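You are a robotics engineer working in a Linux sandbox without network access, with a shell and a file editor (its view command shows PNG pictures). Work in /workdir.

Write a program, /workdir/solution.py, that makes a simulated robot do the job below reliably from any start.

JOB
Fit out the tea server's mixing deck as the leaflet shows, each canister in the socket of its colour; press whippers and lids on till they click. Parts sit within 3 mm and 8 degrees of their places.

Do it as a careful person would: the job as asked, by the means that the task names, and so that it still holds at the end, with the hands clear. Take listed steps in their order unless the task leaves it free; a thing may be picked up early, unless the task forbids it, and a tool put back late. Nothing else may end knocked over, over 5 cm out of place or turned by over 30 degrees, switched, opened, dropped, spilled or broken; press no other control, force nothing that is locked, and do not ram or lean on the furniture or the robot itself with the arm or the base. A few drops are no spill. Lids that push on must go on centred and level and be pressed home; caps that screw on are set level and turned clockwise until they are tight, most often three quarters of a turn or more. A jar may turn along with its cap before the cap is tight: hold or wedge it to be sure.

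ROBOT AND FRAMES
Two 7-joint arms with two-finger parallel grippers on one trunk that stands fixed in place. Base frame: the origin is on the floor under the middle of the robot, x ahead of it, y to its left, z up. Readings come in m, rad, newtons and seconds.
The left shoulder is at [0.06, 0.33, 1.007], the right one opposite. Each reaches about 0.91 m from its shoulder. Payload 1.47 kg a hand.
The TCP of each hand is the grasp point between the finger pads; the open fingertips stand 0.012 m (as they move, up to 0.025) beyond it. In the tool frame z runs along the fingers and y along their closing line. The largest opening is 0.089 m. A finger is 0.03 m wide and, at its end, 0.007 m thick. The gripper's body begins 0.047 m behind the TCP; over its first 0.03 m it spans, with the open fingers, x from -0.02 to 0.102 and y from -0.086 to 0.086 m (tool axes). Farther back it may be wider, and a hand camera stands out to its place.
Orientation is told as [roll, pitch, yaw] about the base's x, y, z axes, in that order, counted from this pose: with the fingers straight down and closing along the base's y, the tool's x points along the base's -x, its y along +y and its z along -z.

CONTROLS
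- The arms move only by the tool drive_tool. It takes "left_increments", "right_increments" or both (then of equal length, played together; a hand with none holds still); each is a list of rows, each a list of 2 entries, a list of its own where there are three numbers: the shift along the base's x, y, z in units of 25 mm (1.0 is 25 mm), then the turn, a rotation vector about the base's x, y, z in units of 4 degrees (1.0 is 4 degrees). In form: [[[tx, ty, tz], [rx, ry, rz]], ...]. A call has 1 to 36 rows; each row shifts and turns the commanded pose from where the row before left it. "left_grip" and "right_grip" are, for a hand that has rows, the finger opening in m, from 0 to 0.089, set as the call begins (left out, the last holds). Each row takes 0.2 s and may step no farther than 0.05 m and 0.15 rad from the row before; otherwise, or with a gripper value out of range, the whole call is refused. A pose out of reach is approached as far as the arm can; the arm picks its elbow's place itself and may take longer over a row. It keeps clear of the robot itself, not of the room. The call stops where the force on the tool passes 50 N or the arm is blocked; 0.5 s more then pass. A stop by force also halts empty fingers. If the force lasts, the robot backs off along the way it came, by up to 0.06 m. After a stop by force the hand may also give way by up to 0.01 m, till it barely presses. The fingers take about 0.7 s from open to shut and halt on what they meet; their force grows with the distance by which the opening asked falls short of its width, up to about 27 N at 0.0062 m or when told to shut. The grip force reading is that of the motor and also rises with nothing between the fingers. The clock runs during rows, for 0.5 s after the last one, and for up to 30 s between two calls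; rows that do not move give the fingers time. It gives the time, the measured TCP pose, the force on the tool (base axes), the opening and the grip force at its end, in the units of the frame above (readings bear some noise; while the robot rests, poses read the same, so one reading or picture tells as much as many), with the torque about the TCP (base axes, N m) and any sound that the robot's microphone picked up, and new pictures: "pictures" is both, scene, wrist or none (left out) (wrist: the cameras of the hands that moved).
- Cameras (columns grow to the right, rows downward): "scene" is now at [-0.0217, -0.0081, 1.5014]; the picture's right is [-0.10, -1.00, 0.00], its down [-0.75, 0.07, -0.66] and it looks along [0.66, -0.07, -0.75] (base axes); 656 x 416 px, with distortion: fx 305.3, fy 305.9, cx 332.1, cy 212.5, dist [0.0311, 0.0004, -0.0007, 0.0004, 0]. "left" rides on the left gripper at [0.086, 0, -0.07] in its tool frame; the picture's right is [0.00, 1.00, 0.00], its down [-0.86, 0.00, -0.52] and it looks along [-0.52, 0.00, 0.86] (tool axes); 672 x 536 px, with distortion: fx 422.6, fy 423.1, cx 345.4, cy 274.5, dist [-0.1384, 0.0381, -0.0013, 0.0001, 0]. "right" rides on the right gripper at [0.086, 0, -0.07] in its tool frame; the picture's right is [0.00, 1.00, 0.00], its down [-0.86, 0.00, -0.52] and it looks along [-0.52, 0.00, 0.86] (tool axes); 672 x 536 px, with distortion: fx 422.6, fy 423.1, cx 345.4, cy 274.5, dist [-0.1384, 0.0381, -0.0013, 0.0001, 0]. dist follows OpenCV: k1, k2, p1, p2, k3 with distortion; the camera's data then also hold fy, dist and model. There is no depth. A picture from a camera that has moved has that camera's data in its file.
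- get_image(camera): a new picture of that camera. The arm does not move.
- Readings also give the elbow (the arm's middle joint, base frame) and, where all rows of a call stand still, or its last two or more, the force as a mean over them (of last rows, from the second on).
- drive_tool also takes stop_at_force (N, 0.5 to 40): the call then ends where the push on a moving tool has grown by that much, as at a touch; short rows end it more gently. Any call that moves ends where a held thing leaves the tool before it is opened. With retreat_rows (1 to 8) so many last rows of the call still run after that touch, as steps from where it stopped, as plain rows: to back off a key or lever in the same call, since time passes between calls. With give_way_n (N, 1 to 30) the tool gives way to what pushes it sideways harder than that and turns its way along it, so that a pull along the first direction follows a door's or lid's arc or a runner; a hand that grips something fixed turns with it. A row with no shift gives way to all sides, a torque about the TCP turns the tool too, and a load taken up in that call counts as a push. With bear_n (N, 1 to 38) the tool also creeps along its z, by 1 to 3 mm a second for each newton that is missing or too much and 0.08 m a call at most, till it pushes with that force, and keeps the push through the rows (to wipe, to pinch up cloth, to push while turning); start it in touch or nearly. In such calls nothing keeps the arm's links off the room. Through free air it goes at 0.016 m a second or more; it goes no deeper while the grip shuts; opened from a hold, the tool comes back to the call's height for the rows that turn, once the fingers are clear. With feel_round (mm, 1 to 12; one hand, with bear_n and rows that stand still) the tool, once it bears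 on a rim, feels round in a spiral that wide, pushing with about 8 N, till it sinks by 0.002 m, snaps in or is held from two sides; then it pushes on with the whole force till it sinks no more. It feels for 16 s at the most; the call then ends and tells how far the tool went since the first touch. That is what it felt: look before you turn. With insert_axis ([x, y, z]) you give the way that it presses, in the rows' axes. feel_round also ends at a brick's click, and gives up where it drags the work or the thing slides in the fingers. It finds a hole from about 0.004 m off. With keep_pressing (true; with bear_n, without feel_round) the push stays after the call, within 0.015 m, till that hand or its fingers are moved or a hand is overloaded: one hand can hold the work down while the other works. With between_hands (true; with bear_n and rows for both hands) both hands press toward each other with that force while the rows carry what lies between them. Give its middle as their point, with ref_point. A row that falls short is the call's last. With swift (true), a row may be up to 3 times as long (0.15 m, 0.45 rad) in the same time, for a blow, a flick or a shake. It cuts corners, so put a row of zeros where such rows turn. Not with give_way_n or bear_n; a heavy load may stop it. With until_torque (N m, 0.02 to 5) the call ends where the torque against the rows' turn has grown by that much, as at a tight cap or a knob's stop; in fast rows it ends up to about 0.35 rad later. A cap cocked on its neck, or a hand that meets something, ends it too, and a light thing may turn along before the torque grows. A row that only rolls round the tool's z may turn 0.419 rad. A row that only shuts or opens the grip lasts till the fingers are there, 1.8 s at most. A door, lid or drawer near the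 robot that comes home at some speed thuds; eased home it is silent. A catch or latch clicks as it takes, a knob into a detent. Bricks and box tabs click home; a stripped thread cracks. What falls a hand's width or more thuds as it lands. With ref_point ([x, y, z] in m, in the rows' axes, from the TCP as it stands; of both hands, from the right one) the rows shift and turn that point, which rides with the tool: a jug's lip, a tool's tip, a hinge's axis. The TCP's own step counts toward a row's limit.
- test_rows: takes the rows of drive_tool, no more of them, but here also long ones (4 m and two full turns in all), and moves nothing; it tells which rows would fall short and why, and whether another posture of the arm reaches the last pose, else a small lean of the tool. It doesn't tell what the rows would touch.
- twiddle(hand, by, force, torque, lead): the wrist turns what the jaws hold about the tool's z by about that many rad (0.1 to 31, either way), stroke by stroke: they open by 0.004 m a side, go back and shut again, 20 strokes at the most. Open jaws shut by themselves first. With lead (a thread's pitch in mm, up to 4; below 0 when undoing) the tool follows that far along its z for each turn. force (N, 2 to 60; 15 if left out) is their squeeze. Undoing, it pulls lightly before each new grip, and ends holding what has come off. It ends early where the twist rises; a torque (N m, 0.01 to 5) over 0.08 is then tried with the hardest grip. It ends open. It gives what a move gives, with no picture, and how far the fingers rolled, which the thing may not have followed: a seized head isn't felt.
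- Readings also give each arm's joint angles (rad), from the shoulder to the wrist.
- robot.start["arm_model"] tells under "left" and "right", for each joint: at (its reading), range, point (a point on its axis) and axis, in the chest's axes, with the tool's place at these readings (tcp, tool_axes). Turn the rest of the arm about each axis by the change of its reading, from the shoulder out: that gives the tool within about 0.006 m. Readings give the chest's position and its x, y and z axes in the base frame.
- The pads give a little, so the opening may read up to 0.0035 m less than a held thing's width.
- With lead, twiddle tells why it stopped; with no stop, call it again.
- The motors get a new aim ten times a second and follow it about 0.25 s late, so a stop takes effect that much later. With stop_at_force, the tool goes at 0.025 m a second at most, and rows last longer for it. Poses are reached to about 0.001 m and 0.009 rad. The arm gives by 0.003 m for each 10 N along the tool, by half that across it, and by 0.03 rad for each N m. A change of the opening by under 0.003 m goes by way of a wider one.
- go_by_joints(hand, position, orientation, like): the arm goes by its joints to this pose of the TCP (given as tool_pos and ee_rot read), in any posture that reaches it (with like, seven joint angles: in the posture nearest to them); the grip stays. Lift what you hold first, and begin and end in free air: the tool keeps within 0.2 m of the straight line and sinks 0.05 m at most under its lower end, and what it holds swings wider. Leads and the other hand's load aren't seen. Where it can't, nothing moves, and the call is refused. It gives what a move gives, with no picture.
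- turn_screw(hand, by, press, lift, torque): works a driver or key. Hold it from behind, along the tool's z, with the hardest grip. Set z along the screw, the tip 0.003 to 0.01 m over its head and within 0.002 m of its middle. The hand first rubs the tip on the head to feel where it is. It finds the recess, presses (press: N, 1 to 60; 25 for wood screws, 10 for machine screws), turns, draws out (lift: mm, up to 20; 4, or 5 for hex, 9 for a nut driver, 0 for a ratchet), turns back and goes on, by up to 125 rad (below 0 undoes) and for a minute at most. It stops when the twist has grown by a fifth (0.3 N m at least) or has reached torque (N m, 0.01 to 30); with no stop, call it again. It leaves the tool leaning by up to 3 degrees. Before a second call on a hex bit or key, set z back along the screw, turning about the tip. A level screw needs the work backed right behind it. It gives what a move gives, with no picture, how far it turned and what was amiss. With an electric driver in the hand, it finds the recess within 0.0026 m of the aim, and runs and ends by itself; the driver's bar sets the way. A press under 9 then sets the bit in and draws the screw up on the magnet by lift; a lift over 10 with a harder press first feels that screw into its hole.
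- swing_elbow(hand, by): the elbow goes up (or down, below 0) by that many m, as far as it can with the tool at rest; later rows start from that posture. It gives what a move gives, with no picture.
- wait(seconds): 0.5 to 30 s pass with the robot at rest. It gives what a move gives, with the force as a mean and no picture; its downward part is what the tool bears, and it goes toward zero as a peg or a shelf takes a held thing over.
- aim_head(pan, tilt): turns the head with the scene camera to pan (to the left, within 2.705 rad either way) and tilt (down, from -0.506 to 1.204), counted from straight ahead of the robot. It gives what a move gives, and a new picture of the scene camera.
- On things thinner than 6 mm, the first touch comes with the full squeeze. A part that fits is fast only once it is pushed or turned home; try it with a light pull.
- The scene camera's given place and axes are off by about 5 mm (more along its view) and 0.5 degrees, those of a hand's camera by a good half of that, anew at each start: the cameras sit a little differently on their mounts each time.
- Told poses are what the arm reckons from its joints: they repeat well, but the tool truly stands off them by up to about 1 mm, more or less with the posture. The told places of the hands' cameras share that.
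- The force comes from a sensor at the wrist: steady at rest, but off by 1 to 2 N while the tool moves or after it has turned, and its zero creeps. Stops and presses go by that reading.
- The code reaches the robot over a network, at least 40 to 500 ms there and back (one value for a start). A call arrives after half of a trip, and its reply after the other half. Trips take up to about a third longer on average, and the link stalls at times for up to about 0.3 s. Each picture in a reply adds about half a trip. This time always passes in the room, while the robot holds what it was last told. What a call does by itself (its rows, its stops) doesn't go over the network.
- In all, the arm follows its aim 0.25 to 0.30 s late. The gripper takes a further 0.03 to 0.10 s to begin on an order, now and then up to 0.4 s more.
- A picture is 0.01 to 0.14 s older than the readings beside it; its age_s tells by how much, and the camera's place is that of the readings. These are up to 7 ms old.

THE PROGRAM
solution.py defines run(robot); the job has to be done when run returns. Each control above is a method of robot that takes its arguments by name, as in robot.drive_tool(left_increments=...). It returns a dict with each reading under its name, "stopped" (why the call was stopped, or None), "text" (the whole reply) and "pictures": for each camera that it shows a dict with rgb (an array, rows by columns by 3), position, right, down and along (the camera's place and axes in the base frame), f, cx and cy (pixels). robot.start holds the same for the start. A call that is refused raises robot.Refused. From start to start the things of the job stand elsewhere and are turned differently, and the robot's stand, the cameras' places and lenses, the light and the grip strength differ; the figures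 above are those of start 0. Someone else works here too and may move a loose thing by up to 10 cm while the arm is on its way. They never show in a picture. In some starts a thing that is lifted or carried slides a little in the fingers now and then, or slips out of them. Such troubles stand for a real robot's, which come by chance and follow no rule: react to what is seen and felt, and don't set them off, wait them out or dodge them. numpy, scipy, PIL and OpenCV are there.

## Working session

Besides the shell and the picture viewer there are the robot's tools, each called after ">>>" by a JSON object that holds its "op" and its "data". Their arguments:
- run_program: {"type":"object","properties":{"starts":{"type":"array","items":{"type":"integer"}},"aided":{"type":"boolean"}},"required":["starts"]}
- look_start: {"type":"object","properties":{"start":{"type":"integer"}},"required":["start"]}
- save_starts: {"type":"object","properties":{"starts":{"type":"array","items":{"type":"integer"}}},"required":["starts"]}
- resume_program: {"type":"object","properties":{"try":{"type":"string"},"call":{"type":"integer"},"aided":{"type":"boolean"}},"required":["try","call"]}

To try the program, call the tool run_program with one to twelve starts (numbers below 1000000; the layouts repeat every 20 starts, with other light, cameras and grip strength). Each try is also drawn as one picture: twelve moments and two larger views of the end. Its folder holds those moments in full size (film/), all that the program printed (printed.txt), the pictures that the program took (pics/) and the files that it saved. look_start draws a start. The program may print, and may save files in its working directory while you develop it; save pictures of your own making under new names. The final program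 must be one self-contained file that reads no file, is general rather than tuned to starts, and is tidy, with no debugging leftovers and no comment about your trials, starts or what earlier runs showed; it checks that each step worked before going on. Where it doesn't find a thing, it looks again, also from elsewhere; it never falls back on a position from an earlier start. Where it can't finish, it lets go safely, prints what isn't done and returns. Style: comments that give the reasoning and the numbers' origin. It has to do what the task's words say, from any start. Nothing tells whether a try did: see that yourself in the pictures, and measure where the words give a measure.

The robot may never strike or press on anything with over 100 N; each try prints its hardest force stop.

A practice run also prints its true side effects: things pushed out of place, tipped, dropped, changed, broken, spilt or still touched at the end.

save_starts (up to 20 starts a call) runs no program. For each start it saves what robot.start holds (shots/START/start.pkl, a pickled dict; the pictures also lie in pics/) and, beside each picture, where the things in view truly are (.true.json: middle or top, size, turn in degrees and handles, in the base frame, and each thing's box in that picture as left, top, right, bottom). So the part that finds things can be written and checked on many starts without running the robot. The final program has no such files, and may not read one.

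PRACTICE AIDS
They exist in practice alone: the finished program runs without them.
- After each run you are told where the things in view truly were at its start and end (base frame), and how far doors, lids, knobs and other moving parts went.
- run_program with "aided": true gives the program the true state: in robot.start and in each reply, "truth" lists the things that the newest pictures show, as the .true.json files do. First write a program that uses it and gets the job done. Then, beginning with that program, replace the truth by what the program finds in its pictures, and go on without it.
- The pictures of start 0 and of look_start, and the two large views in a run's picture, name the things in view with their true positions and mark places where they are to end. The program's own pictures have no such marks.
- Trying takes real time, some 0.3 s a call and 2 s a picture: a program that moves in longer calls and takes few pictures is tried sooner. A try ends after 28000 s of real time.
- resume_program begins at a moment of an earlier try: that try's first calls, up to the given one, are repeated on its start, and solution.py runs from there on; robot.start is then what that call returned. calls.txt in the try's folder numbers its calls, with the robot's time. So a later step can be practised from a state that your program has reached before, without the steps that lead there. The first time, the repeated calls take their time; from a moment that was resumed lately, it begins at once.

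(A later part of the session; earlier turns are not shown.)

>>> {"op": "run_program", "data": {"starts": [522,523,524,525,526,527,528,529,7013,88005,512341,999990]}}

```text
start 522: the program ran to its end; ended at 786 s after 335 calls; force stops 0; side effects: none; picture: runs/027_start522/film.png
truly, at the start (base frame, m): mixing deck middle [0.689, -0.025, 0.77], turned -91.0 degrees; mixing bowl middle [0.565, -0.195, 0.767], turned -91.0 degrees; blue funnel middle [0.658, -0.197, 0.76], turned -91.0 degrees; green canister middle [0.593, 0.226, 0.791], turned -91.0 degrees; mixing bowl middle [0.564, -0.277, 0.767], turned -91.0 degrees; blue funnel middle [0.657, -0.279, 0.76], turned -91.0 degrees; brown canister middle [0.595, 0.308, 0.791], turned -91.0 degrees; mixing bowl middle [0.563, -0.359, 0.767], turned -91.0 degrees; blue funnel middle [0.656, -0.361, 0.76], turned -91.0 degrees; red canister middle [0.592, 0.144, 0.791], turned -91.0 degrees; yellow whipper middle [0.729, -0.198, 0.769], turned -91.0 degrees; canister lid middle [0.727, 0.142, 0.758], turned -91.0 degrees; yellow whipper middle [0.728, -0.28, 0.769], turned -91.0 degrees; canister lid middle [0.729, 0.224, 0.758], turned -91.0 degrees; yellow whipper middle [0.727, -0.362, 0.769], turned -91.0 degrees; canister lid middle [0.73, 0.306, 0.758], turned -91.0 degrees
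truly, at the end (base frame, m): mixing deck middle [0.69, -0.025, 0.77], turned -91.0 degrees; mixing bowl middle [0.645, 0.053, 0.787], turned -92.0 degrees; blue funnel middle [0.655, 0.054, 0.808], turned -92.0 degrees; green canister middle [0.708, 0.053, 0.811], turned -91.0 degrees; mixing bowl middle [0.644, -0.024, 0.787], turned -91.0 degrees; blue funnel middle [0.654, -0.024, 0.808], turned -92.0 degrees; brown canister middle [0.707, -0.025, 0.811], turned -91.0 degrees; mixing bowl middle [0.643, -0.103, 0.787], turned -90.0 degrees; blue funnel middle [0.653, -0.103, 0.808], turned -92.0 degrees; red canister middle [0.705, -0.104, 0.811], turned -91.0 degrees; yellow whipper middle [0.654, 0.053, 0.795], turned -92.0 degrees; canister lid middle [0.734, 0.053, 0.854], turned -91.0 degrees; yellow whipper middle [0.653, -0.025, 0.795], turned -92.0 degrees; canister lid middle [0.731, -0.104, 0.854], turned -91.0 degrees; yellow whipper middle [0.651, -0.103, 0.795], turned -92.0 degrees; canister lid middle [0.732, -0.026, 0.854], turned -91.0 degrees
Trouble: the bowl has slid in the fingers
Trouble: something has been moved
Trouble: the canister has slid in the fingers
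Trouble: the right hand did not get there (stopped in row 12 (right hand): the force on the tool changed by as much as was asked; the commanded pose now lies on the row's line, as far along as the tool got)
Trouble: the canister slipped out of the left hand
All parts are fitted.

start 523: the program ran to its end; ended at 431 s after 242 calls; force stops 0; side effects: none; picture: runs/027_start523/film.png
truly, at the start (base frame, m): mixing deck middle [0.689, -0.006, 0.77], turned -92.0 degrees; mixing bowl middle [0.562, -0.174, 0.767], turned -92.0 degrees; blue funnel middle [0.655, -0.177, 0.76], turned -92.0 degrees; green canister middle [0.597, 0.247, 0.791], turned -92.0 degrees; mixing bowl middle [0.56, -0.256, 0.767], turned -92.0 degrees; blue funnel middle [0.653, -0.259, 0.76], turned -92.0 degrees; brown canister middle [0.6, 0.329, 0.791], turned -92.0 degrees; mixing bowl middle [0.557, -0.338, 0.767], turned -92.0 degrees; blue funnel middle [0.65, -0.341, 0.76], turned -92.0 degrees; red canister middle [0.594, 0.165, 0.791], turned -92.0 degrees; yellow whipper middle [0.726, -0.179, 0.769], turned -92.0 degrees; canister lid middle [0.73, 0.161, 0.758], turned -92.0 degrees; yellow whipper middle [0.724, -0.261, 0.769], turned -92.0 degrees; canister lid middle [0.732, 0.243, 0.758], turned -92.0 degrees; yellow whipper middle [0.721, -0.343, 0.769], turned -92.0 degrees; canister lid middle [0.735, 0.325, 0.758], turned -92.0 degrees
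truly, at the end (base frame, m): mixing deck middle [0.689, -0.006, 0.77], turned -92.0 degrees; mixing bowl middle [0.646, 0.074, 0.787], turned -92.0 degrees; blue funnel middle [0.655, 0.074, 0.808], turned -93.0 degrees; green canister middle [0.709, 0.072, 0.811], turned -92.0 degrees; mixing bowl middle [0.644, -0.004, 0.787], turned -92.0 degrees; blue funnel middle [0.653, -0.004, 0.808], turned -93.0 degrees; brown canister middle [0.705, -0.006, 0.811], turned -92.0 degrees; mixing bowl middle [0.641, -0.082, 0.787], turned -92.0 degrees; blue funnel middle [0.65, -0.083, 0.808], turned -94.0 degrees; red canister middle [0.704, -0.085, 0.811], turned -92.0 degrees; yellow whipper middle [0.655, 0.073, 0.795], turned -94.0 degrees; canister lid middle [0.734, 0.071, 0.854], turned -91.0 degrees; yellow whipper middle [0.652, -0.005, 0.795], turned -94.0 degrees; canister lid middle [0.729, -0.085, 0.854], turned -92.0 degrees; yellow whipper middle [0.65, -0.083, 0.795], turned -93.0 degrees; canister lid middle [0.731, -0.007, 0.854], turned -92.0 degrees
All parts are fitted.

start 524: the program ran to its end; ended at 475 s after 244 calls; force stops 0; side effects: none; picture: runs/027_start524/film.png
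truly, at the start (base frame, m): mixing deck middle [0.685, -0.033, 0.77], turned -89.0 degrees; mixing bowl middle [0.568, -0.208, 0.767], turned -89.0 degrees; blue funnel middle [0.661, -0.206, 0.76], turned -89.0 degrees; green canister middle [0.58, 0.215, 0.791], turned -89.0 degrees; mixing bowl middle [0.569, -0.29, 0.767], turned -89.0 degrees; blue funnel middle [0.662, -0.288, 0.76], turned -89.0 degrees; brown canister middle [0.578, 0.297, 0.791], turned -89.0 degrees; mixing bowl middle [0.571, -0.372, 0.767], turned -89.0 degrees; blue funnel middle [0.664, -0.37, 0.76], turned -89.0 degrees; red canister middle [0.581, 0.133, 0.791], turned -89.0 degrees; yellow whipper middle [0.732, -0.204, 0.769], turned -89.0 degrees; canister lid middle [0.717, 0.135, 0.758], turned -89.0 degrees; yellow whipper middle [0.733, -0.286, 0.769], turned -89.0 degrees; canister lid middle [0.715, 0.217, 0.758], turned -89.0 degrees; yellow whipper middle [0.735, -0.368, 0.769], turned -89.0 degrees; canister lid middle [0.713, 0.299, 0.758], turned -89.0 degrees
truly, at the end (base frame, m): mixing deck middle [0.685, -0.033, 0.77], turned -89.0 degrees; mixing bowl middle [0.638, 0.044, 0.787], turned -90.0 degrees; blue funnel middle [0.648, 0.044, 0.808], turned -88.0 degrees; green canister middle [0.701, 0.045, 0.811], turned -89.0 degrees; mixing bowl middle [0.64, -0.035, 0.787], turned -87.0 degrees; blue funnel middle [0.649, -0.035, 0.808], turned -87.0 degrees; brown canister middle [0.702, -0.034, 0.811], turned -89.0 degrees; mixing bowl middle [0.641, -0.113, 0.787], turned -88.0 degrees; blue funnel middle [0.651, -0.113, 0.808], turned -89.0 degrees; red canister middle [0.703, -0.11, 0.811], turned -89.0 degrees; yellow whipper middle [0.647, 0.044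, 0.795], turned -88.0 degrees; canister lid middle [0.726, 0.045, 0.854], turned -89.0 degrees; yellow whipper middle [0.648, -0.034, 0.795], turned -88.0 degrees; canister lid middle [0.729, -0.11, 0.854], turned -89.0 degrees; yellow whipper middle [0.65, -0.112, 0.795], turned -88.0 degrees; canister lid middle [0.727, -0.033, 0.854], turned -89.0 degrees
All parts are fitted.

start 525: the program ran to its end; ended at 516 s after 263 calls; force stops 0; side effects: none; picture: runs/027_start525/film.png
truly, at the start (base frame, m): mixing deck middle [0.69, -0.063, 0.77], turned -90.0 degrees; mixing bowl middle [0.569, -0.235, 0.767], turned -90.0 degrees; blue funnel middle [0.662, -0.235, 0.76], turned -90.0 degrees; green canister middle [0.588, 0.187, 0.791], turned -90.0 degrees; mixing bowl middle [0.57, -0.317, 0.767], turned -90.0 degrees; blue funnel middle [0.663, -0.317, 0.76], turned -90.0 degrees; brown canister middle [0.588, 0.269, 0.791], turned -90.0 degrees; mixing bowl middle [0.57, -0.399, 0.767], turned -90.0 degrees; blue funnel middle [0.663, -0.399, 0.76], turned -90.0 degrees; red canister middle [0.589, 0.105, 0.791], turned -90.0 degrees; yellow whipper middle [0.733, -0.235, 0.769], turned -90.0 degrees; canister lid middle [0.724, 0.105, 0.758], turned -90.0 degrees; yellow whipper middle [0.734, -0.317, 0.769], turned -90.0 degrees; canister lid middle [0.724, 0.187, 0.758], turned -90.0 degrees; yellow whipper middle [0.734, -0.399, 0.769], turned -90.0 degrees; canister lid middle [0.724, 0.269, 0.758], turned -90.0 degrees
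truly, at the end (base frame, m): mixing deck middle [0.69, -0.063, 0.77], turned -90.0 degrees; mixing bowl middle [0.644, 0.014, 0.787], turned -89.0 degrees; blue funnel middle [0.652, 0.015, 0.808], turned -89.0 degrees; green canister middle [0.706, 0.015, 0.811], turned -90.0 degrees; mixing bowl middle [0.644, -0.063, 0.787], turned -90.0 degrees; blue funnel middle [0.653, -0.063, 0.808], turned -89.0 degrees; brown canister middle [0.707, -0.062, 0.811], turned -90.0 degrees; mixing bowl middle [0.645, -0.141, 0.787], turned -89.0 degrees; blue funnel middle [0.655, -0.141, 0.808], turned -88.0 degrees; red canister middle [0.707, -0.141, 0.811], turned -90.0 degrees; yellow whipper middle [0.653, 0.015, 0.795], turned -90.0 degrees; canister lid middle [0.732, 0.015, 0.854], turned -90.0 degrees; yellow whipper middle [0.653, -0.063, 0.795], turned -89.0 degrees; canister lid middle [0.733, -0.141, 0.854], turned -90.0 degrees; yellow whipper middle [0.653, -0.141, 0.795], turned -90.0 degrees; canister lid middle [0.733, -0.062, 0.854], turned -90.0 degrees
Trouble: the lid is no longer where it was
All parts are fitted.

start 526: the program ran to its end; ended at 474 s after 257 calls; force stops 0; side effects: none; picture: runs/027_start526/film.png
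truly, at the start (base frame, m): mixing deck middle [0.69, -0.053, 0.77], turned -91.0 degrees; mixing bowl middle [0.565, -0.222, 0.767], turned -91.0 degrees; blue funnel middle [0.658, -0.224, 0.76], turned -91.0 degrees; green canister middle [0.594, 0.2, 0.791], turned -91.0 degrees; mixing bowl middle [0.563, -0.304, 0.767], turned -91.0 degrees; blue funnel middle [0.656, -0.306, 0.76], turned -91.0 degrees; brown canister middle [0.596, 0.281, 0.791], turned -91.0 degrees; mixing bowl middle [0.562, -0.386, 0.767], turned -91.0 degrees; blue funnel middle [0.655, -0.388, 0.76], turned -91.0 degrees; red canister middle [0.593, 0.118, 0.791], turned -91.0 degrees; yellow whipper middle [0.729, -0.225, 0.769], turned -91.0 degrees; canister lid middle [0.728, 0.115, 0.758], turned -91.0 degrees; yellow whipper middle [0.727, -0.307, 0.769], turned -91.0 degrees; canister lid middle [0.73, 0.197, 0.758], turned -91.0 degrees; yellow whipper middle [0.726, -0.389, 0.769], turned -91.0 degrees; canister lid middle [0.731, 0.279, 0.758], turned -91.0 degrees
truly, at the end (base frame, m): mixing deck middle [0.69, -0.053, 0.77], turned -91.0 degrees; mixing bowl middle [0.646, 0.027, 0.787], turned -92.0 degrees; blue funnel middle [0.656, 0.026, 0.808], turned -93.0 degrees; green canister middle [0.708, 0.025, 0.811], turned -91.0 degrees; mixing bowl middle [0.644, -0.052, 0.787], turned -90.0 degrees; blue funnel middle [0.653, -0.052, 0.808], turned -92.0 degrees; brown canister middle [0.707, -0.053, 0.811], turned -91.0 degrees; mixing bowl middle [0.642, -0.13, 0.787], turned -91.0 degrees; blue funnel middle [0.651, -0.13, 0.808], turned -93.0 degrees; red canister middle [0.705, -0.131, 0.811], turned -91.0 degrees; yellow whipper middle [0.654, 0.026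, 0.795], turned -92.0 degrees; canister lid middle [0.733, 0.024, 0.854], turned -91.0 degrees; yellow whipper middle [0.653, -0.052, 0.795], turned -93.0 degrees; canister lid middle [0.73, -0.131, 0.854], turned -91.0 degrees; yellow whipper middle [0.651, -0.13, 0.795], turned -92.0 degrees; canister lid middle [0.732, -0.054, 0.854], turned -91.0 degrees
All parts are fitted.

start 527: the program ran to its end; ended at 584 s after 250 calls; force stops 0; side effects: none; picture: runs/027_start527/film.png
truly, at the start (base frame, m): mixing deck middle [0.689, -0.049, 0.77], turned -90.0 degrees; mixing bowl middle [0.568, -0.221, 0.767], turned -90.0 degrees; blue funnel middle [0.661, -0.221, 0.76], turned -90.0 degrees; green canister middle [0.588, 0.201, 0.791], turned -90.0 degrees; mixing bowl middle [0.568, -0.303, 0.767], turned -90.0 degrees; blue funnel middle [0.661, -0.303, 0.76], turned -90.0 degrees; brown canister middle [0.588, 0.283, 0.791], turned -90.0 degrees; mixing bowl middle [0.568, -0.385, 0.767], turned -90.0 degrees; blue funnel middle [0.661, -0.385, 0.76], turned -90.0 degrees; red canister middle [0.588, 0.119, 0.791], turned -90.0 degrees; yellow whipper middle [0.732, -0.221, 0.769], turned -90.0 degrees; canister lid middle [0.724, 0.119, 0.758], turned -90.0 degrees; yellow whipper middle [0.732, -0.303, 0.769], turned -90.0 degrees; canister lid middle [0.724, 0.201, 0.758], turned -90.0 degrees; yellow whipper middle [0.732, -0.385, 0.769], turned -90.0 degrees; canister lid middle [0.724, 0.283, 0.758], turned -90.0 degrees
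truly, at the end (base frame, m): mixing deck middle [0.689, -0.049, 0.77], turned -90.0 degrees; mixing bowl middle [0.643, 0.03, 0.787], turned -89.0 degrees; blue funnel middle [0.653, 0.03, 0.808], turned -90.0 degrees; green canister middle [0.706, 0.029, 0.811], turned -89.0 degrees; mixing bowl middle [0.643, -0.049, 0.787], turned -90.0 degrees; blue funnel middle [0.653, -0.048, 0.808], turned -91.0 degrees; brown canister middle [0.706, -0.048, 0.811], turned -90.0 degrees; mixing bowl middle [0.643, -0.126, 0.787], turned -90.0 degrees; blue funnel middle [0.653, -0.127, 0.808], turned -91.0 degrees; red canister middle [0.705, -0.126, 0.811], turned -90.0 degrees; yellow whipper middle [0.652, 0.029, 0.795], turned -90.0 degrees; canister lid middle [0.731, 0.03, 0.854], turned -89.0 degrees; yellow whipper middle [0.652, -0.049, 0.795], turned -90.0 degrees; canister lid middle [0.73, -0.126, 0.854], turned -90.0 degrees; yellow whipper middle [0.652, -0.127, 0.795], turned -90.0 degrees; canister lid middle [0.732, -0.048, 0.854], turned -90.0 degrees
All parts are fitted.

start 528: the program ran to its end; ended at 674 s after 312 calls; force stops 0; side effects: none; picture: runs/027_start528/film.png
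truly, at the start (base frame, m): mixing deck middle [0.698, -0.043, 0.77], turned -91.0 degrees; mixing bowl middle [0.575, -0.213, 0.767], turned -91.0 degrees; blue funnel middle [0.668, -0.214, 0.76], turned -91.0 degrees; green canister middle [0.601, 0.208, 0.791], turned -91.0 degrees; mixing bowl middle [0.574, -0.295, 0.767], turned -91.0 degrees; blue funnel middle [0.667, -0.296, 0.76], turned -91.0 degrees; brown canister middle [0.602, 0.29, 0.791], turned -91.0 degrees; mixing bowl middle [0.573, -0.377, 0.767], turned -91.0 degrees; blue funnel middle [0.666, -0.378, 0.76], turned -91.0 degrees; red canister middle [0.6, 0.126, 0.791], turned -91.0 degrees; yellow whipper middle [0.739, -0.215, 0.769], turned -91.0 degrees; canister lid middle [0.735, 0.125, 0.758], turned -91.0 degrees; yellow whipper middle [0.738, -0.297, 0.769], turned -91.0 degrees; canister lid middle [0.736, 0.207, 0.758], turned -91.0 degrees; yellow whipper middle [0.737, -0.379, 0.769], turned -91.0 degrees; canister lid middle [0.737, 0.289, 0.758], turned -91.0 degrees
truly, at the end (base frame, m): mixing deck middle [0.698, -0.043, 0.77], turned -91.0 degrees; mixing bowl middle [0.654, 0.036, 0.787], turned -91.0 degrees; blue funnel middle [0.664, 0.035, 0.808], turned -90.0 degrees; green canister middle [0.717, 0.035, 0.811], turned -91.0 degrees; mixing bowl middle [0.653, -0.043, 0.787], turned -90.0 degrees; blue funnel middle [0.662, -0.043, 0.808], turned -91.0 degrees; brown canister middle [0.716, -0.042, 0.811], turned -91.0 degrees; mixing bowl middle [0.652, -0.12, 0.787], turned -91.0 degrees; blue funnel middle [0.661, -0.121, 0.808], turned -93.0 degrees; red canister middle [0.714, -0.121, 0.811], turned -91.0 degrees; yellow whipper middle [0.662, 0.036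, 0.795], turned -91.0 degrees; canister lid middle [0.742, 0.035, 0.854], turned -91.0 degrees; yellow whipper middle [0.661, -0.042, 0.795], turned -91.0 degrees; canister lid middle [0.739, -0.121, 0.854], turned -91.0 degrees; yellow whipper middle [0.661, -0.12, 0.795], turned -91.0 degrees; canister lid middle [0.741, -0.043, 0.854], turned -91.0 degrees
Trouble: the funnel slipped out of the right hand
Trouble: the canister has slid in the fingers
All parts are fitted.

start 529: the program ran to its end; ended at 512 s after 262 calls; force stops 0; side effects: none; picture: runs/027_start529/film.png
truly, at the start (base frame, m): mixing deck middle [0.684, -0.01, 0.77], turned -89.0 degrees; mixing bowl middle [0.565, -0.184, 0.767], turned -89.0 degrees; blue funnel middle [0.658, -0.183, 0.76], turned -89.0 degrees; green canister middle [0.579, 0.238, 0.791], turned -89.0 degrees; mixing bowl middle [0.566, -0.266, 0.767], turned -89.0 degrees; blue funnel middle [0.659, -0.265, 0.76], turned -89.0 degrees; brown canister middle [0.578, 0.32, 0.791], turned -89.0 degrees; mixing bowl middle [0.568, -0.348, 0.767], turned -89.0 degrees; blue funnel middle [0.661, -0.347, 0.76], turned -89.0 degrees; red canister middle [0.581, 0.156, 0.791], turned -89.0 degrees; yellow whipper middle [0.729, -0.181, 0.769], turned -89.0 degrees; canister lid middle [0.716, 0.158, 0.758], turned -89.0 degrees; yellow whipper middle [0.73, -0.263, 0.769], turned -89.0 degrees; canister lid middle [0.715, 0.24, 0.758], turned -89.0 degrees; canister lid middle [0.714, 0.322, 0.758], turned -89.0 degrees; beige work board middle [0.684, -0.01, 0.745], turned -89.0 degrees
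truly, at the end (base frame, m): mixing deck middle [0.684, -0.01, 0.77], turned -89.0 degrees; mixing bowl middle [0.637, 0.067, 0.787], turned -90.0 degrees; blue funnel middle [0.647, 0.068, 0.808], turned -89.0 degrees; green canister middle [0.699, 0.068, 0.811], turned -89.0 degrees; mixing bowl middle [0.638, -0.011, 0.787], turned -88.0 degrees; blue funnel middle [0.647, -0.01, 0.808], turned -88.0 degrees; brown canister middle [0.7, -0.01, 0.811], turned -89.0 degrees; mixing bowl middle [0.639, -0.089, 0.787], turned -88.0 degrees; blue funnel middle [0.648, -0.089, 0.808], turned -89.0 degrees; red canister middle [0.702, -0.087, 0.811], turned -89.0 degrees; yellow whipper middle [0.646, 0.067, 0.795], turned -89.0 degrees; canister lid middle [0.724, 0.069, 0.854], turned -89.0 degrees; yellow whipper middle [0.647, -0.011, 0.795], turned -88.0 degrees; canister lid middle [0.727, -0.087, 0.854], turned -89.0 degrees; yellow whipper middle [0.648, -0.089, 0.795], turned -89.0 degrees; canister lid middle [0.725, -0.009, 0.854], turned -89.0 degrees
Trouble: the canister has slid in the fingers
All parts are fitted.

start 7013: the program ran to its end; ended at 499 s after 250 calls; force stops 0; side effects: none; picture: runs/027_start7013/film.png
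truly, at the start (base frame, m): mixing deck middle [0.693, -0.035, 0.77], turned -91.0 degrees; mixing bowl middle [0.57, -0.206, 0.767], turned -91.0 degrees; blue funnel middle [0.663, -0.207, 0.76], turned -91.0 degrees; green canister middle [0.596, 0.216, 0.791], turned -91.0 degrees; mixing bowl middle [0.569, -0.288, 0.767], turned -91.0 degrees; blue funnel middle [0.662, -0.289, 0.76], turned -91.0 degrees; brown canister middle [0.597, 0.298, 0.791], turned -91.0 degrees; mixing bowl middle [0.568, -0.37, 0.767], turned -91.0 degrees; blue funnel middle [0.661, -0.371, 0.76], turned -91.0 degrees; red canister middle [0.595, 0.134, 0.791], turned -91.0 degrees; yellow whipper middle [0.734, -0.208, 0.769], turned -91.0 degrees; canister lid middle [0.73, 0.132, 0.758], turned -91.0 degrees; yellow whipper middle [0.733, -0.29, 0.769], turned -91.0 degrees; canister lid middle [0.731, 0.214, 0.758], turned -91.0 degrees; yellow whipper middle [0.732, -0.372, 0.769], turned -91.0 degrees; canister lid middle [0.732, 0.296, 0.758], turned -91.0 degrees
truly, at the end (base frame, m): mixing deck middle [0.693, -0.035, 0.77], turned -91.0 degrees; mixing bowl middle [0.649, 0.044, 0.787], turned -92.0 degrees; blue funnel middle [0.658, 0.044, 0.808], turned -92.0 degrees; green canister middle [0.711, 0.043, 0.811], turned -91.0 degrees; mixing bowl middle [0.648, -0.035, 0.787], turned -91.0 degrees; blue funnel middle [0.657, -0.036, 0.808], turned -91.0 degrees; brown canister middle [0.71, -0.035, 0.811], turned -91.0 degrees; mixing bowl middle [0.647, -0.112, 0.787], turned -91.0 degrees; blue funnel middle [0.656, -0.112, 0.808], turned -93.0 degrees; red canister middle [0.709, -0.113, 0.811], turned -90.0 degrees; yellow whipper middle [0.657, 0.043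, 0.795], turned -91.0 degrees; canister lid middle [0.736, 0.043, 0.854], turned -90.0 degrees; yellow whipper middle [0.656, -0.035, 0.795], turned -92.0 degrees; canister lid middle [0.734, -0.113, 0.854], turned -90.0 degrees; yellow whipper middle [0.655, -0.113, 0.795], turned -92.0 degrees; canister lid middle [0.736, -0.035, 0.854], turned -91.0 degrees
All parts are fitted.

start 88005: the program ran to its end; ended at 477 s after 258 calls; force stops 0; side effects: none; picture: runs/027_start88005/film.png
truly, at the start (base frame, m): mixing deck middle [0.69, -0.063, 0.77], turned -90.0 degrees; mixing bowl middle [0.569, -0.235, 0.767], turned -90.0 degrees; blue funnel middle [0.662, -0.235, 0.76], turned -90.0 degrees; green canister middle [0.588, 0.187, 0.791], turned -90.0 degrees; mixing bowl middle [0.57, -0.317, 0.767], turned -90.0 degrees; blue funnel middle [0.663, -0.317, 0.76], turned -90.0 degrees; brown canister middle [0.588, 0.269, 0.791], turned -90.0 degrees; mixing bowl middle [0.57, -0.399, 0.767], turned -90.0 degrees; blue funnel middle [0.663, -0.399, 0.76], turned -90.0 degrees; red canister middle [0.589, 0.105, 0.791], turned -90.0 degrees; yellow whipper middle [0.733, -0.235, 0.769], turned -90.0 degrees; canister lid middle [0.724, 0.105, 0.758], turned -90.0 degrees; yellow whipper middle [0.734, -0.317, 0.769], turned -90.0 degrees; canister lid middle [0.724, 0.187, 0.758], turned -90.0 degrees; yellow whipper middle [0.734, -0.399, 0.769], turned -90.0 degrees; canister lid middle [0.724, 0.269, 0.758], turned -90.0 degrees
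truly, at the end (base frame, m): mixing deck middle [0.69, -0.063, 0.77], turned -90.0 degrees; mixing bowl middle [0.644, 0.015, 0.787], turned -89.0 degrees; blue funnel middle [0.654, 0.014, 0.808], turned -90.0 degrees; green canister middle [0.707, 0.014, 0.811], turned -90.0 degrees; mixing bowl middle [0.644, -0.063, 0.787], turned -90.0 degrees; blue funnel middle [0.653, -0.063, 0.808], turned -89.0 degrees; brown canister middle [0.707, -0.064, 0.811], turned -90.0 degrees; mixing bowl middle [0.645, -0.141, 0.787], turned -91.0 degrees; blue funnel middle [0.654, -0.14, 0.808], turned -90.0 degrees; red canister middle [0.707, -0.14, 0.811], turned -90.0 degrees; yellow whipper middle [0.653, 0.015, 0.795], turned -90.0 degrees; canister lid middle [0.732, 0.015, 0.854], turned -90.0 degrees; yellow whipper middle [0.653, -0.063, 0.795], turned -90.0 degrees; canister lid middle [0.732, -0.14, 0.854], turned -90.0 degrees; yellow whipper middle [0.653, -0.141, 0.795], turned -90.0 degrees; canister lid middle [0.732, -0.063, 0.854], turned -90.0 degrees
Trouble: the bowl is no longer where it was
All parts are fitted.

start 512341: the program ran to its end; ended at 908 s after 347 calls; force stops 0; side effects: none; picture: runs/027_start512341/film.png
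truly, at the start (base frame, m): mixing deck middle [0.691, -0.016, 0.77], turned -91.0 degrees; mixing bowl middle [0.566, -0.186, 0.767], turned -91.0 degrees; blue funnel middle [0.659, -0.188, 0.76], turned -91.0 degrees; green canister middle [0.594, 0.236, 0.791], turned -91.0 degrees; mixing bowl middle [0.565, -0.268, 0.767], turned -91.0 degrees; blue funnel middle [0.658, -0.27, 0.76], turned -91.0 degrees; brown canister middle [0.596, 0.318, 0.791], turned -91.0 degrees; mixing bowl middle [0.564, -0.35, 0.767], turned -91.0 degrees; blue funnel middle [0.657, -0.352, 0.76], turned -91.0 degrees; red canister middle [0.593, 0.154, 0.791], turned -91.0 degrees; yellow whipper middle [0.73, -0.189, 0.769], turned -91.0 degrees; canister lid middle [0.728, 0.151, 0.758], turned -91.0 degrees; yellow whipper middle [0.729, -0.271, 0.769], turned -91.0 degrees; canister lid middle [0.73, 0.233, 0.758], turned -91.0 degrees; yellow whipper middle [0.728, -0.353, 0.769], turned -91.0 degrees; canister lid middle [0.731, 0.315, 0.758], turned -91.0 degrees
truly, at the end (base frame, m): mixing deck middle [0.691, -0.016, 0.77], turned -91.0 degrees; mixing bowl middle [0.647, 0.062, 0.787], turned -90.0 degrees; blue funnel middle [0.656, 0.061, 0.808], turned -91.0 degrees; green canister middle [0.709, 0.062, 0.811], turned -91.0 degrees; mixing bowl middle [0.645, -0.016, 0.787], turned -90.0 degrees; blue funnel middle [0.655, -0.015, 0.808], turned -93.0 degrees; brown canister middle [0.708, -0.016, 0.811], turned -91.0 degrees; mixing bowl middle [0.644, -0.094, 0.787], turned -90.0 degrees; blue funnel middle [0.654, -0.094, 0.808], turned -93.0 degrees; red canister middle [0.706, -0.094, 0.811], turned -91.0 degrees; yellow whipper middle [0.655, 0.063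, 0.795], turned -92.0 degrees; canister lid middle [0.735, 0.061, 0.854], turned -91.0 degrees; yellow whipper middle [0.654, -0.015, 0.795], turned -91.0 degrees; canister lid middle [0.732, -0.095, 0.854], turned -91.0 degrees; yellow whipper middle [0.652, -0.093, 0.795], turned -92.0 degrees; canister lid middle [0.733, -0.017, 0.854], turned -91.0 degrees
Trouble: the bowl slipped out of the right hand
Trouble: the bowl has slid in the fingers
Trouble: the bowl has slid in the fingers
Trouble: the bowl slipped out of the right hand
All parts are fitted.

start 999990: the program ran to its end; ended at 537 s after 272 calls; force stops 0; side effects: none; picture: runs/027_start999990/film.png
truly, at the start (base frame, m): mixing deck middle [0.682, -0.055, 0.77], turned -90.0 degrees; mixing bowl middle [0.562, -0.228, 0.767], turned -90.0 degrees; blue funnel middle [0.655, -0.227, 0.76], turned -90.0 degrees; green canister middle [0.579, 0.195, 0.791], turned -90.0 degrees; mixing bowl middle [0.563, -0.309, 0.767], turned -90.0 degrees; blue funnel middle [0.656, -0.309, 0.76], turned -90.0 degrees; brown canister middle [0.578, 0.277, 0.791], turned -90.0 degrees; mixing bowl middle [0.563, -0.391, 0.767], turned -90.0 degrees; blue funnel middle [0.656, -0.391, 0.76], turned -90.0 degrees; red canister middle [0.58, 0.113, 0.791], turned -90.0 degrees; yellow whipper middle [0.726, -0.226, 0.769], turned -90.0 degrees; canister lid middle [0.715, 0.114, 0.758], turned -90.0 degrees; yellow whipper middle [0.727, -0.308, 0.769], turned -90.0 degrees; canister lid middle [0.715, 0.196, 0.758], turned -90.0 degrees; canister lid middle [0.714, 0.278, 0.758], turned -90.0 degrees; beige work board middle [0.682, -0.055, 0.745], turned -90.0 degrees
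truly, at the end (base frame, m): mixing deck middle [0.682, -0.055, 0.77], turned -90.0 degrees; mixing bowl middle [0.635, 0.023, 0.787], turned -90.0 degrees; blue funnel middle [0.645, 0.023, 0.808], turned -89.0 degrees; green canister middle [0.698, 0.023, 0.811], turned -90.0 degrees; mixing bowl middle [0.636, -0.055, 0.787], turned -89.0 degrees; blue funnel middle [0.646, -0.055, 0.808], turned -89.0 degrees; brown canister middle [0.699, -0.055, 0.811], turned -89.0 degrees; mixing bowl middle [0.637, -0.133, 0.787], turned -88.0 degrees; blue funnel middle [0.646, -0.134, 0.808], turned -89.0 degrees; red canister middle [0.699, -0.132, 0.811], turned -89.0 degrees; yellow whipper middle [0.644, 0.023, 0.795], turned -90.0 degrees; canister lid middle [0.724, 0.024, 0.854], turned -90.0 degrees; yellow whipper middle [0.645, -0.055, 0.795], turned -89.0 degrees; canister lid middle [0.725, -0.132, 0.854], turned -89.0 degrees; yellow whipper middle [0.645, -0.133, 0.795], turned -89.0 degrees; canister lid middle [0.724, -0.054, 0.854], turned -89.0 degrees
Trouble: the bowl slipped out of the right hand
All parts are fitted.
```

```bash
cd /workdir/runs && head -5 027_start522/calls.txt | cut -c1-300; grep -n "stop" 027_start522/calls.txt | cut -c1-220 | sed -n 1,80p; ls 027_start522/pics | wc -l; ls 027_start522/pics | head
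```

```text
1 3.4 s go_by_joints
2 6.8 s go_by_joints
3 8.1 s aim_head
4 13.1 s drive_tool
5 13.5 s get_image
226
000_left.json
000_left.png
000_right.json
000_right.png
000_scene.json
000_scene.png
004_scene.json
004_scene.png
006_left.json
006_left.png
```

```bash
cd /workdir/runs && sed -n 28,175p 027_start512341/calls.txt | cut -c1-130
```

```text
28 63.6 s get_image
29 71.8 s drive_tool
30 74.3 s drive_tool
31 74.7 s get_image
32 81.8 s drive_tool
33 84.8 s drive_tool
34 85.3 s get_image
35 89.3 s drive_tool
36 89.8 s get_image
37 91.7 s drive_tool
38 94.5 s drive_tool
39 96.1 s drive_tool
40 97.9 s drive_tool
41 98.3 s get_image
42 104.0 s drive_tool
43 108.4 s drive_tool
44 108.9 s get_image
45 110.8 s drive_tool
46 116.0 s drive_tool
47 120.0 s drive_tool
48 120.3 s get_image
49 124.4 s drive_tool
50 124.9 s get_image
51 128.2 s drive_tool
52 128.7 s get_image
53 162.8 s drive_tool
54 163.2 s get_image
55 165.7 s drive_tool
56 166.1 s get_image
57 170.1 s drive_tool
58 170.5 s get_image
59 172.4 s drive_tool
60 177.5 s drive_tool
61 178.0 s get_image
62 183.5 s drive_tool
63 187.0 s drive_tool
64 188.6 s drive_tool
65 190.0 s drive_tool
66 191.7 s drive_tool
67 193.6 s drive_tool
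68 194.0 s get_image
69 199.2 s drive_tool
70 200.9 s go_by_joints
71 206.1 s drive_tool
72 206.5 s get_image
73 208.5 s drive_tool
74 213.5 s drive_tool
75 216.7 s drive_tool
76 217.1 s get_image
77 220.5 s drive_tool
78 220.8 s get_image
79 224.1 s drive_tool
80 224.5 s get_image
81 258.6 s drive_tool
82 259.0 s get_image
83 263.0 s drive_tool
84 264.7 s go_by_joints
85 270.1 s drive_tool
86 270.5 s get_image
87 274.6 s drive_tool
88 274.9 s get_image
89 277.6 s drive_tool
90 282.2 s drive_tool
91 282.6 s get_image
92 286.9 s drive_tool
93 290.4 s drive_tool
94 291.7 s drive_tool
95 293.2 s drive_tool
96 295.7 s drive_tool
97 300.2 s drive_tool
98 303.0 s drive_tool
99 303.4 s get_image
100 308.8 s drive_tool
101 313.3 s drive_tool
102 313.7 s get_image
103 315.6 s drive_tool
104 320.6 s drive_tool
105 324.6 s drive_tool
106 325.0 s get_image
107 329.1 s drive_tool
108 329.5 s get_image
109 332.8 s drive_tool
110 333.2 s get_image
111 367.3 s drive_tool
112 367.6 s get_image
113 372.6 s drive_tool
114 375.1 s go_by_joints
115 380.5 s drive_tool
116 380.9 s get_image
117 385.6 s drive_tool
118 386.0 s get_image
119 387.6 s drive_tool
120 391.6 s drive_tool
121 392.0 s get_image
122 394.3 s drive_tool
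123 398.2 s drive_tool
124 399.5 s drive_tool
125 400.9 s drive_tool
126 401.2 s get_image
127 405.6 s drive_tool
128 408.4 s drive_tool
129 408.8 s get_image
130 412.6 s drive_tool
131 413.1 s get_image
132 415.1 s drive_tool
133 418.4 s drive_tool
134 419.9 s drive_tool
135 421.7 s drive_tool
136 422.1 s get_image
137 428.3 s drive_tool
138 430.6 s go_by_joints
139 435.4 s drive_tool
140 435.9 s get_image
141 437.9 s drive_tool
142 443.0 s drive_tool
143 446.1 s drive_tool
144 446.6 s get_image
145 449.9 s drive_tool
146 450.3 s get_image
147 453.6 s drive_tool
148 454.1 s get_image
149 488.3 s drive_tool
150 488.6 s get_image
151 491.7 s drive_tool
152 492.1 s get_image
153 496.1 s drive_tool
154 496.5 s get_image
155 498.3 s drive_tool
156 502.5 s drive_tool
157 502.9 s get_image
158 505.2 s drive_tool
159 508.7 s drive_tool
160 509.8 s drive_tool
161 511.1 s drive_tool
162 512.5 s drive_tool
163 512.9 s get_image
164 516.0 s drive_tool
165 516.5 s get_image
166 520.1 s drive_tool
167 520.5 s get_image
168 523.0 s drive_tool
169 527.1 s drive_tool
170 527.7 s get_image
171 530.0 s drive_tool
172 534.0 s drive_tool
173 535.3 s drive_tool
174 536.8 s drive_tool
175 537.2 s get_image
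```

```bash
cd /workdir/runs && cat > /tmp/sheet.py <<'EOF'
import sys,glob,cv2,numpy as np,os
d,a,b,out=sys.argv[1],int(sys.argv[2]),int(sys.argv[3]),sys.argv[4]; cols=int(sys.argv[5]) if len(sys.argv)>5 else 7
fs=[f for f in sorted(glob.glob(d+'/pics/*.png')) if a<=int(os.path.basename(f)[:3])<=b]
w=1750//cols; h=w*536//672; ims=[]
for f in fs:
    im=cv2.resize(cv2.imread(f),(w,h),interpolation=cv2.INTER_AREA); cv2.putText(im,os.path.basename(f)[:5],(3,16),0,.55,(0,255,255),2); ims.append(im)
while len(ims)%cols: ims.append(np.zeros_like(ims[0]))
cv2.imwrite(out,np.vstack([np.hstack(ims[i:i+cols]) for i in range(0,len(ims),cols)])); print(len(fs))
EOF
python3 /tmp/sheet.py 027_start512341 35 178 /tmp/a.png; python3 /tmp/sheet.py 027_start522 170 300 /tmp/b.png
```

```text
38
39
```

View /tmp/a.png

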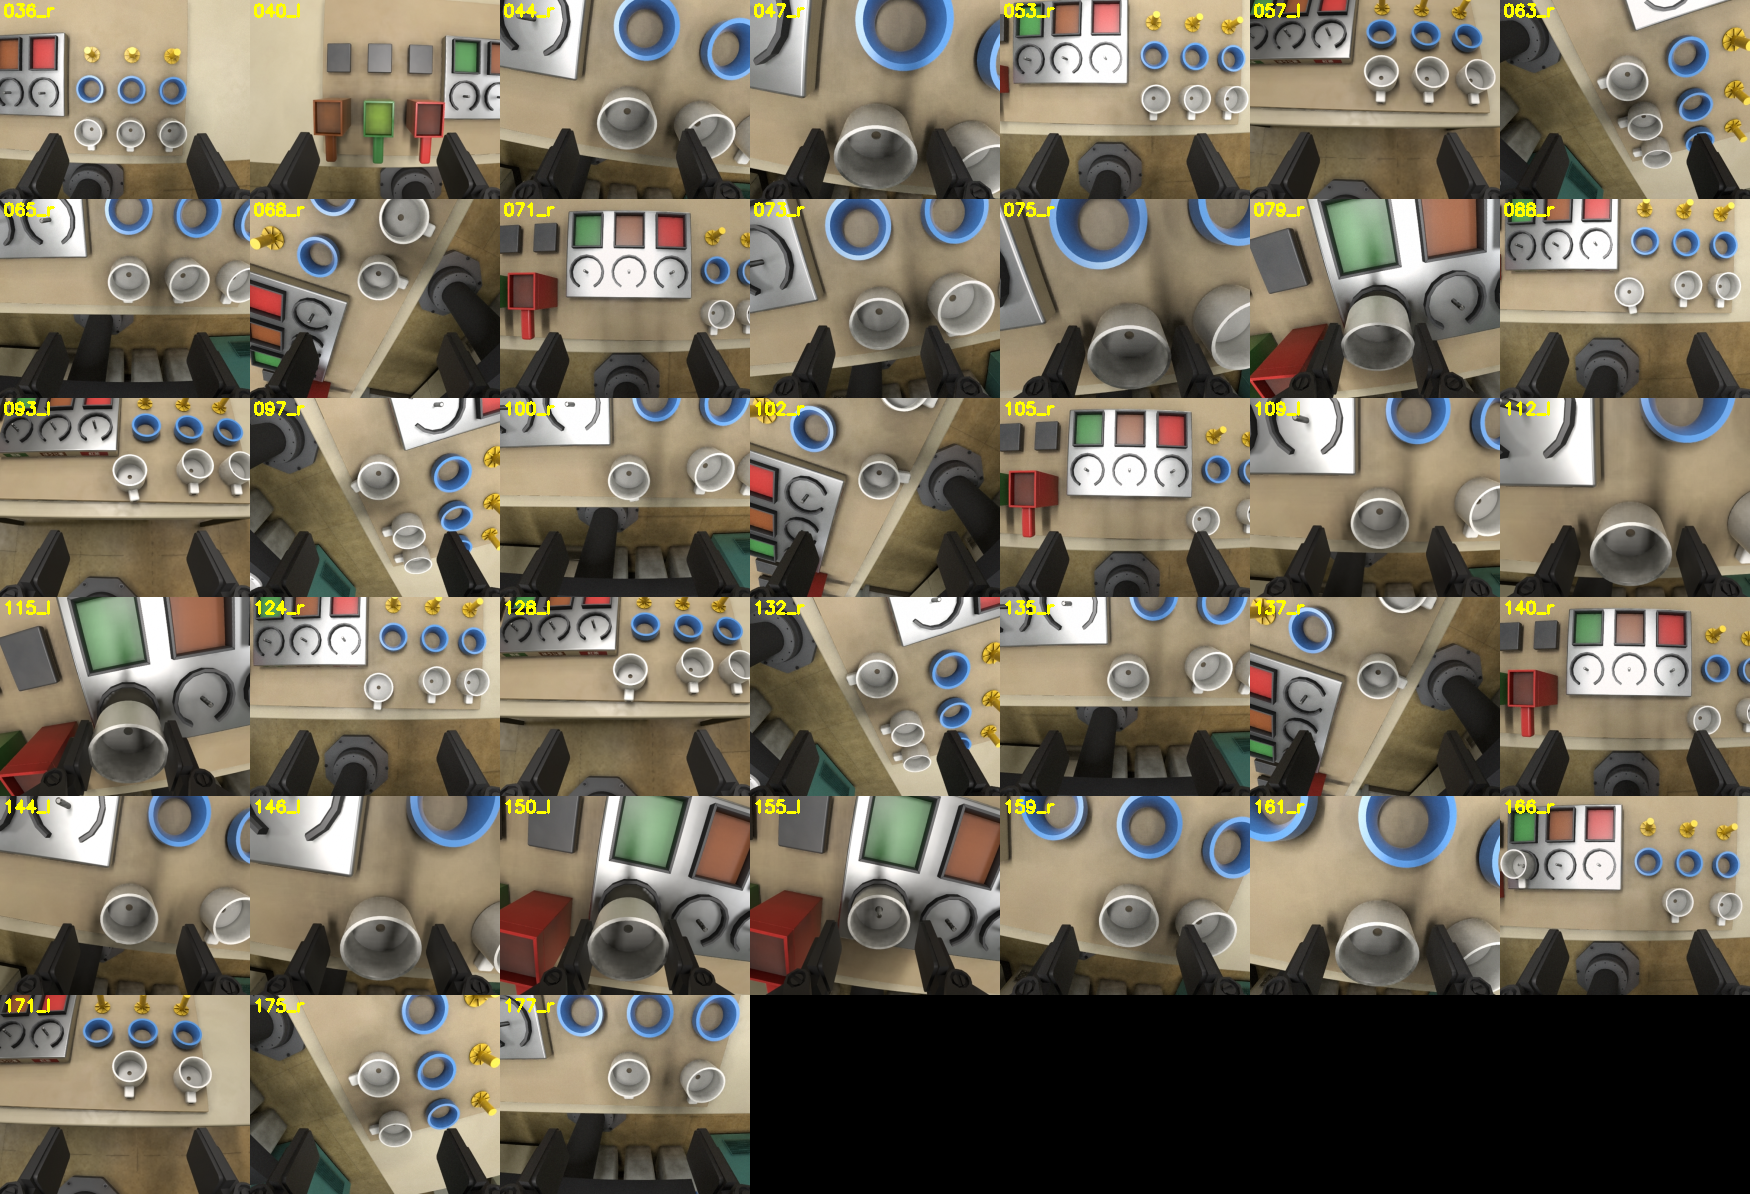

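View /tmp/b.png

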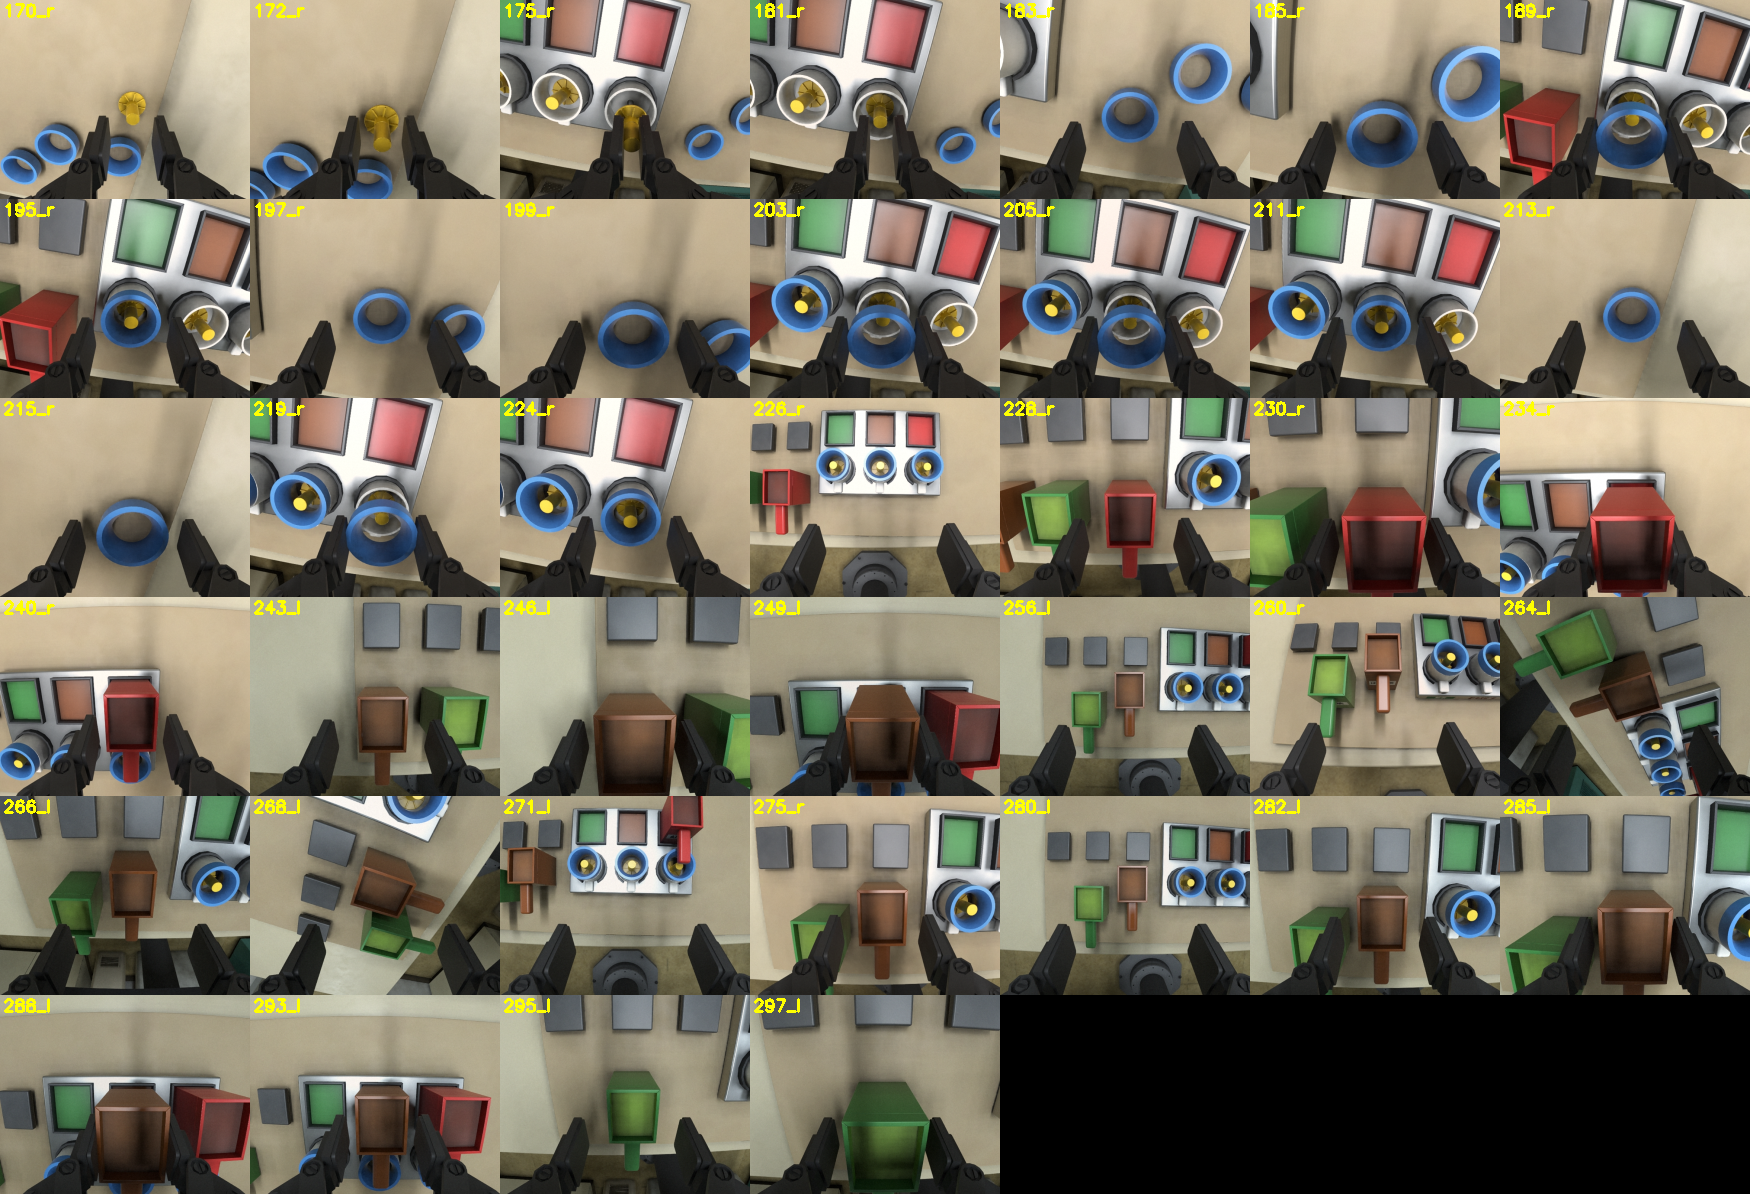

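```bash
cd /workdir && sed -n 268,282p runs/027_start522/calls.txt && cat > solution.py <<'EOF'
def run(robot):
    s = robot.start
    for k in ("right_tool_pos", "right_ee_rot", "right_wrist_force", "right_ft_torque", "right_finger_gap", "right_joint angles", "right_elbow", "stopped"):
        print(k, s.get(k))
    r = robot.get_image(camera="right")
    for t in r.get("truth") or []:
        print(t["name"], t["centre"], t["yaw"], t.get("tilt"))
    robot.aim_head(pan=0.2, tilt=0.85)
EOF
```

```text
268 610.9 s drive_tool
269 614.0 s drive_tool
270 614.2 s get_image
271 617.2 s drive_tool
272 617.5 s get_image
273 620.6 s drive_tool
274 620.9 s get_image
275 654.9 s drive_tool
276 655.1 s get_image
277 659.1 s drive_tool
278 659.4 s get_image
279 663.2 s drive_tool
280 663.5 s get_image
281 665.5 s drive_tool
282 670.4 s drive_tool
```

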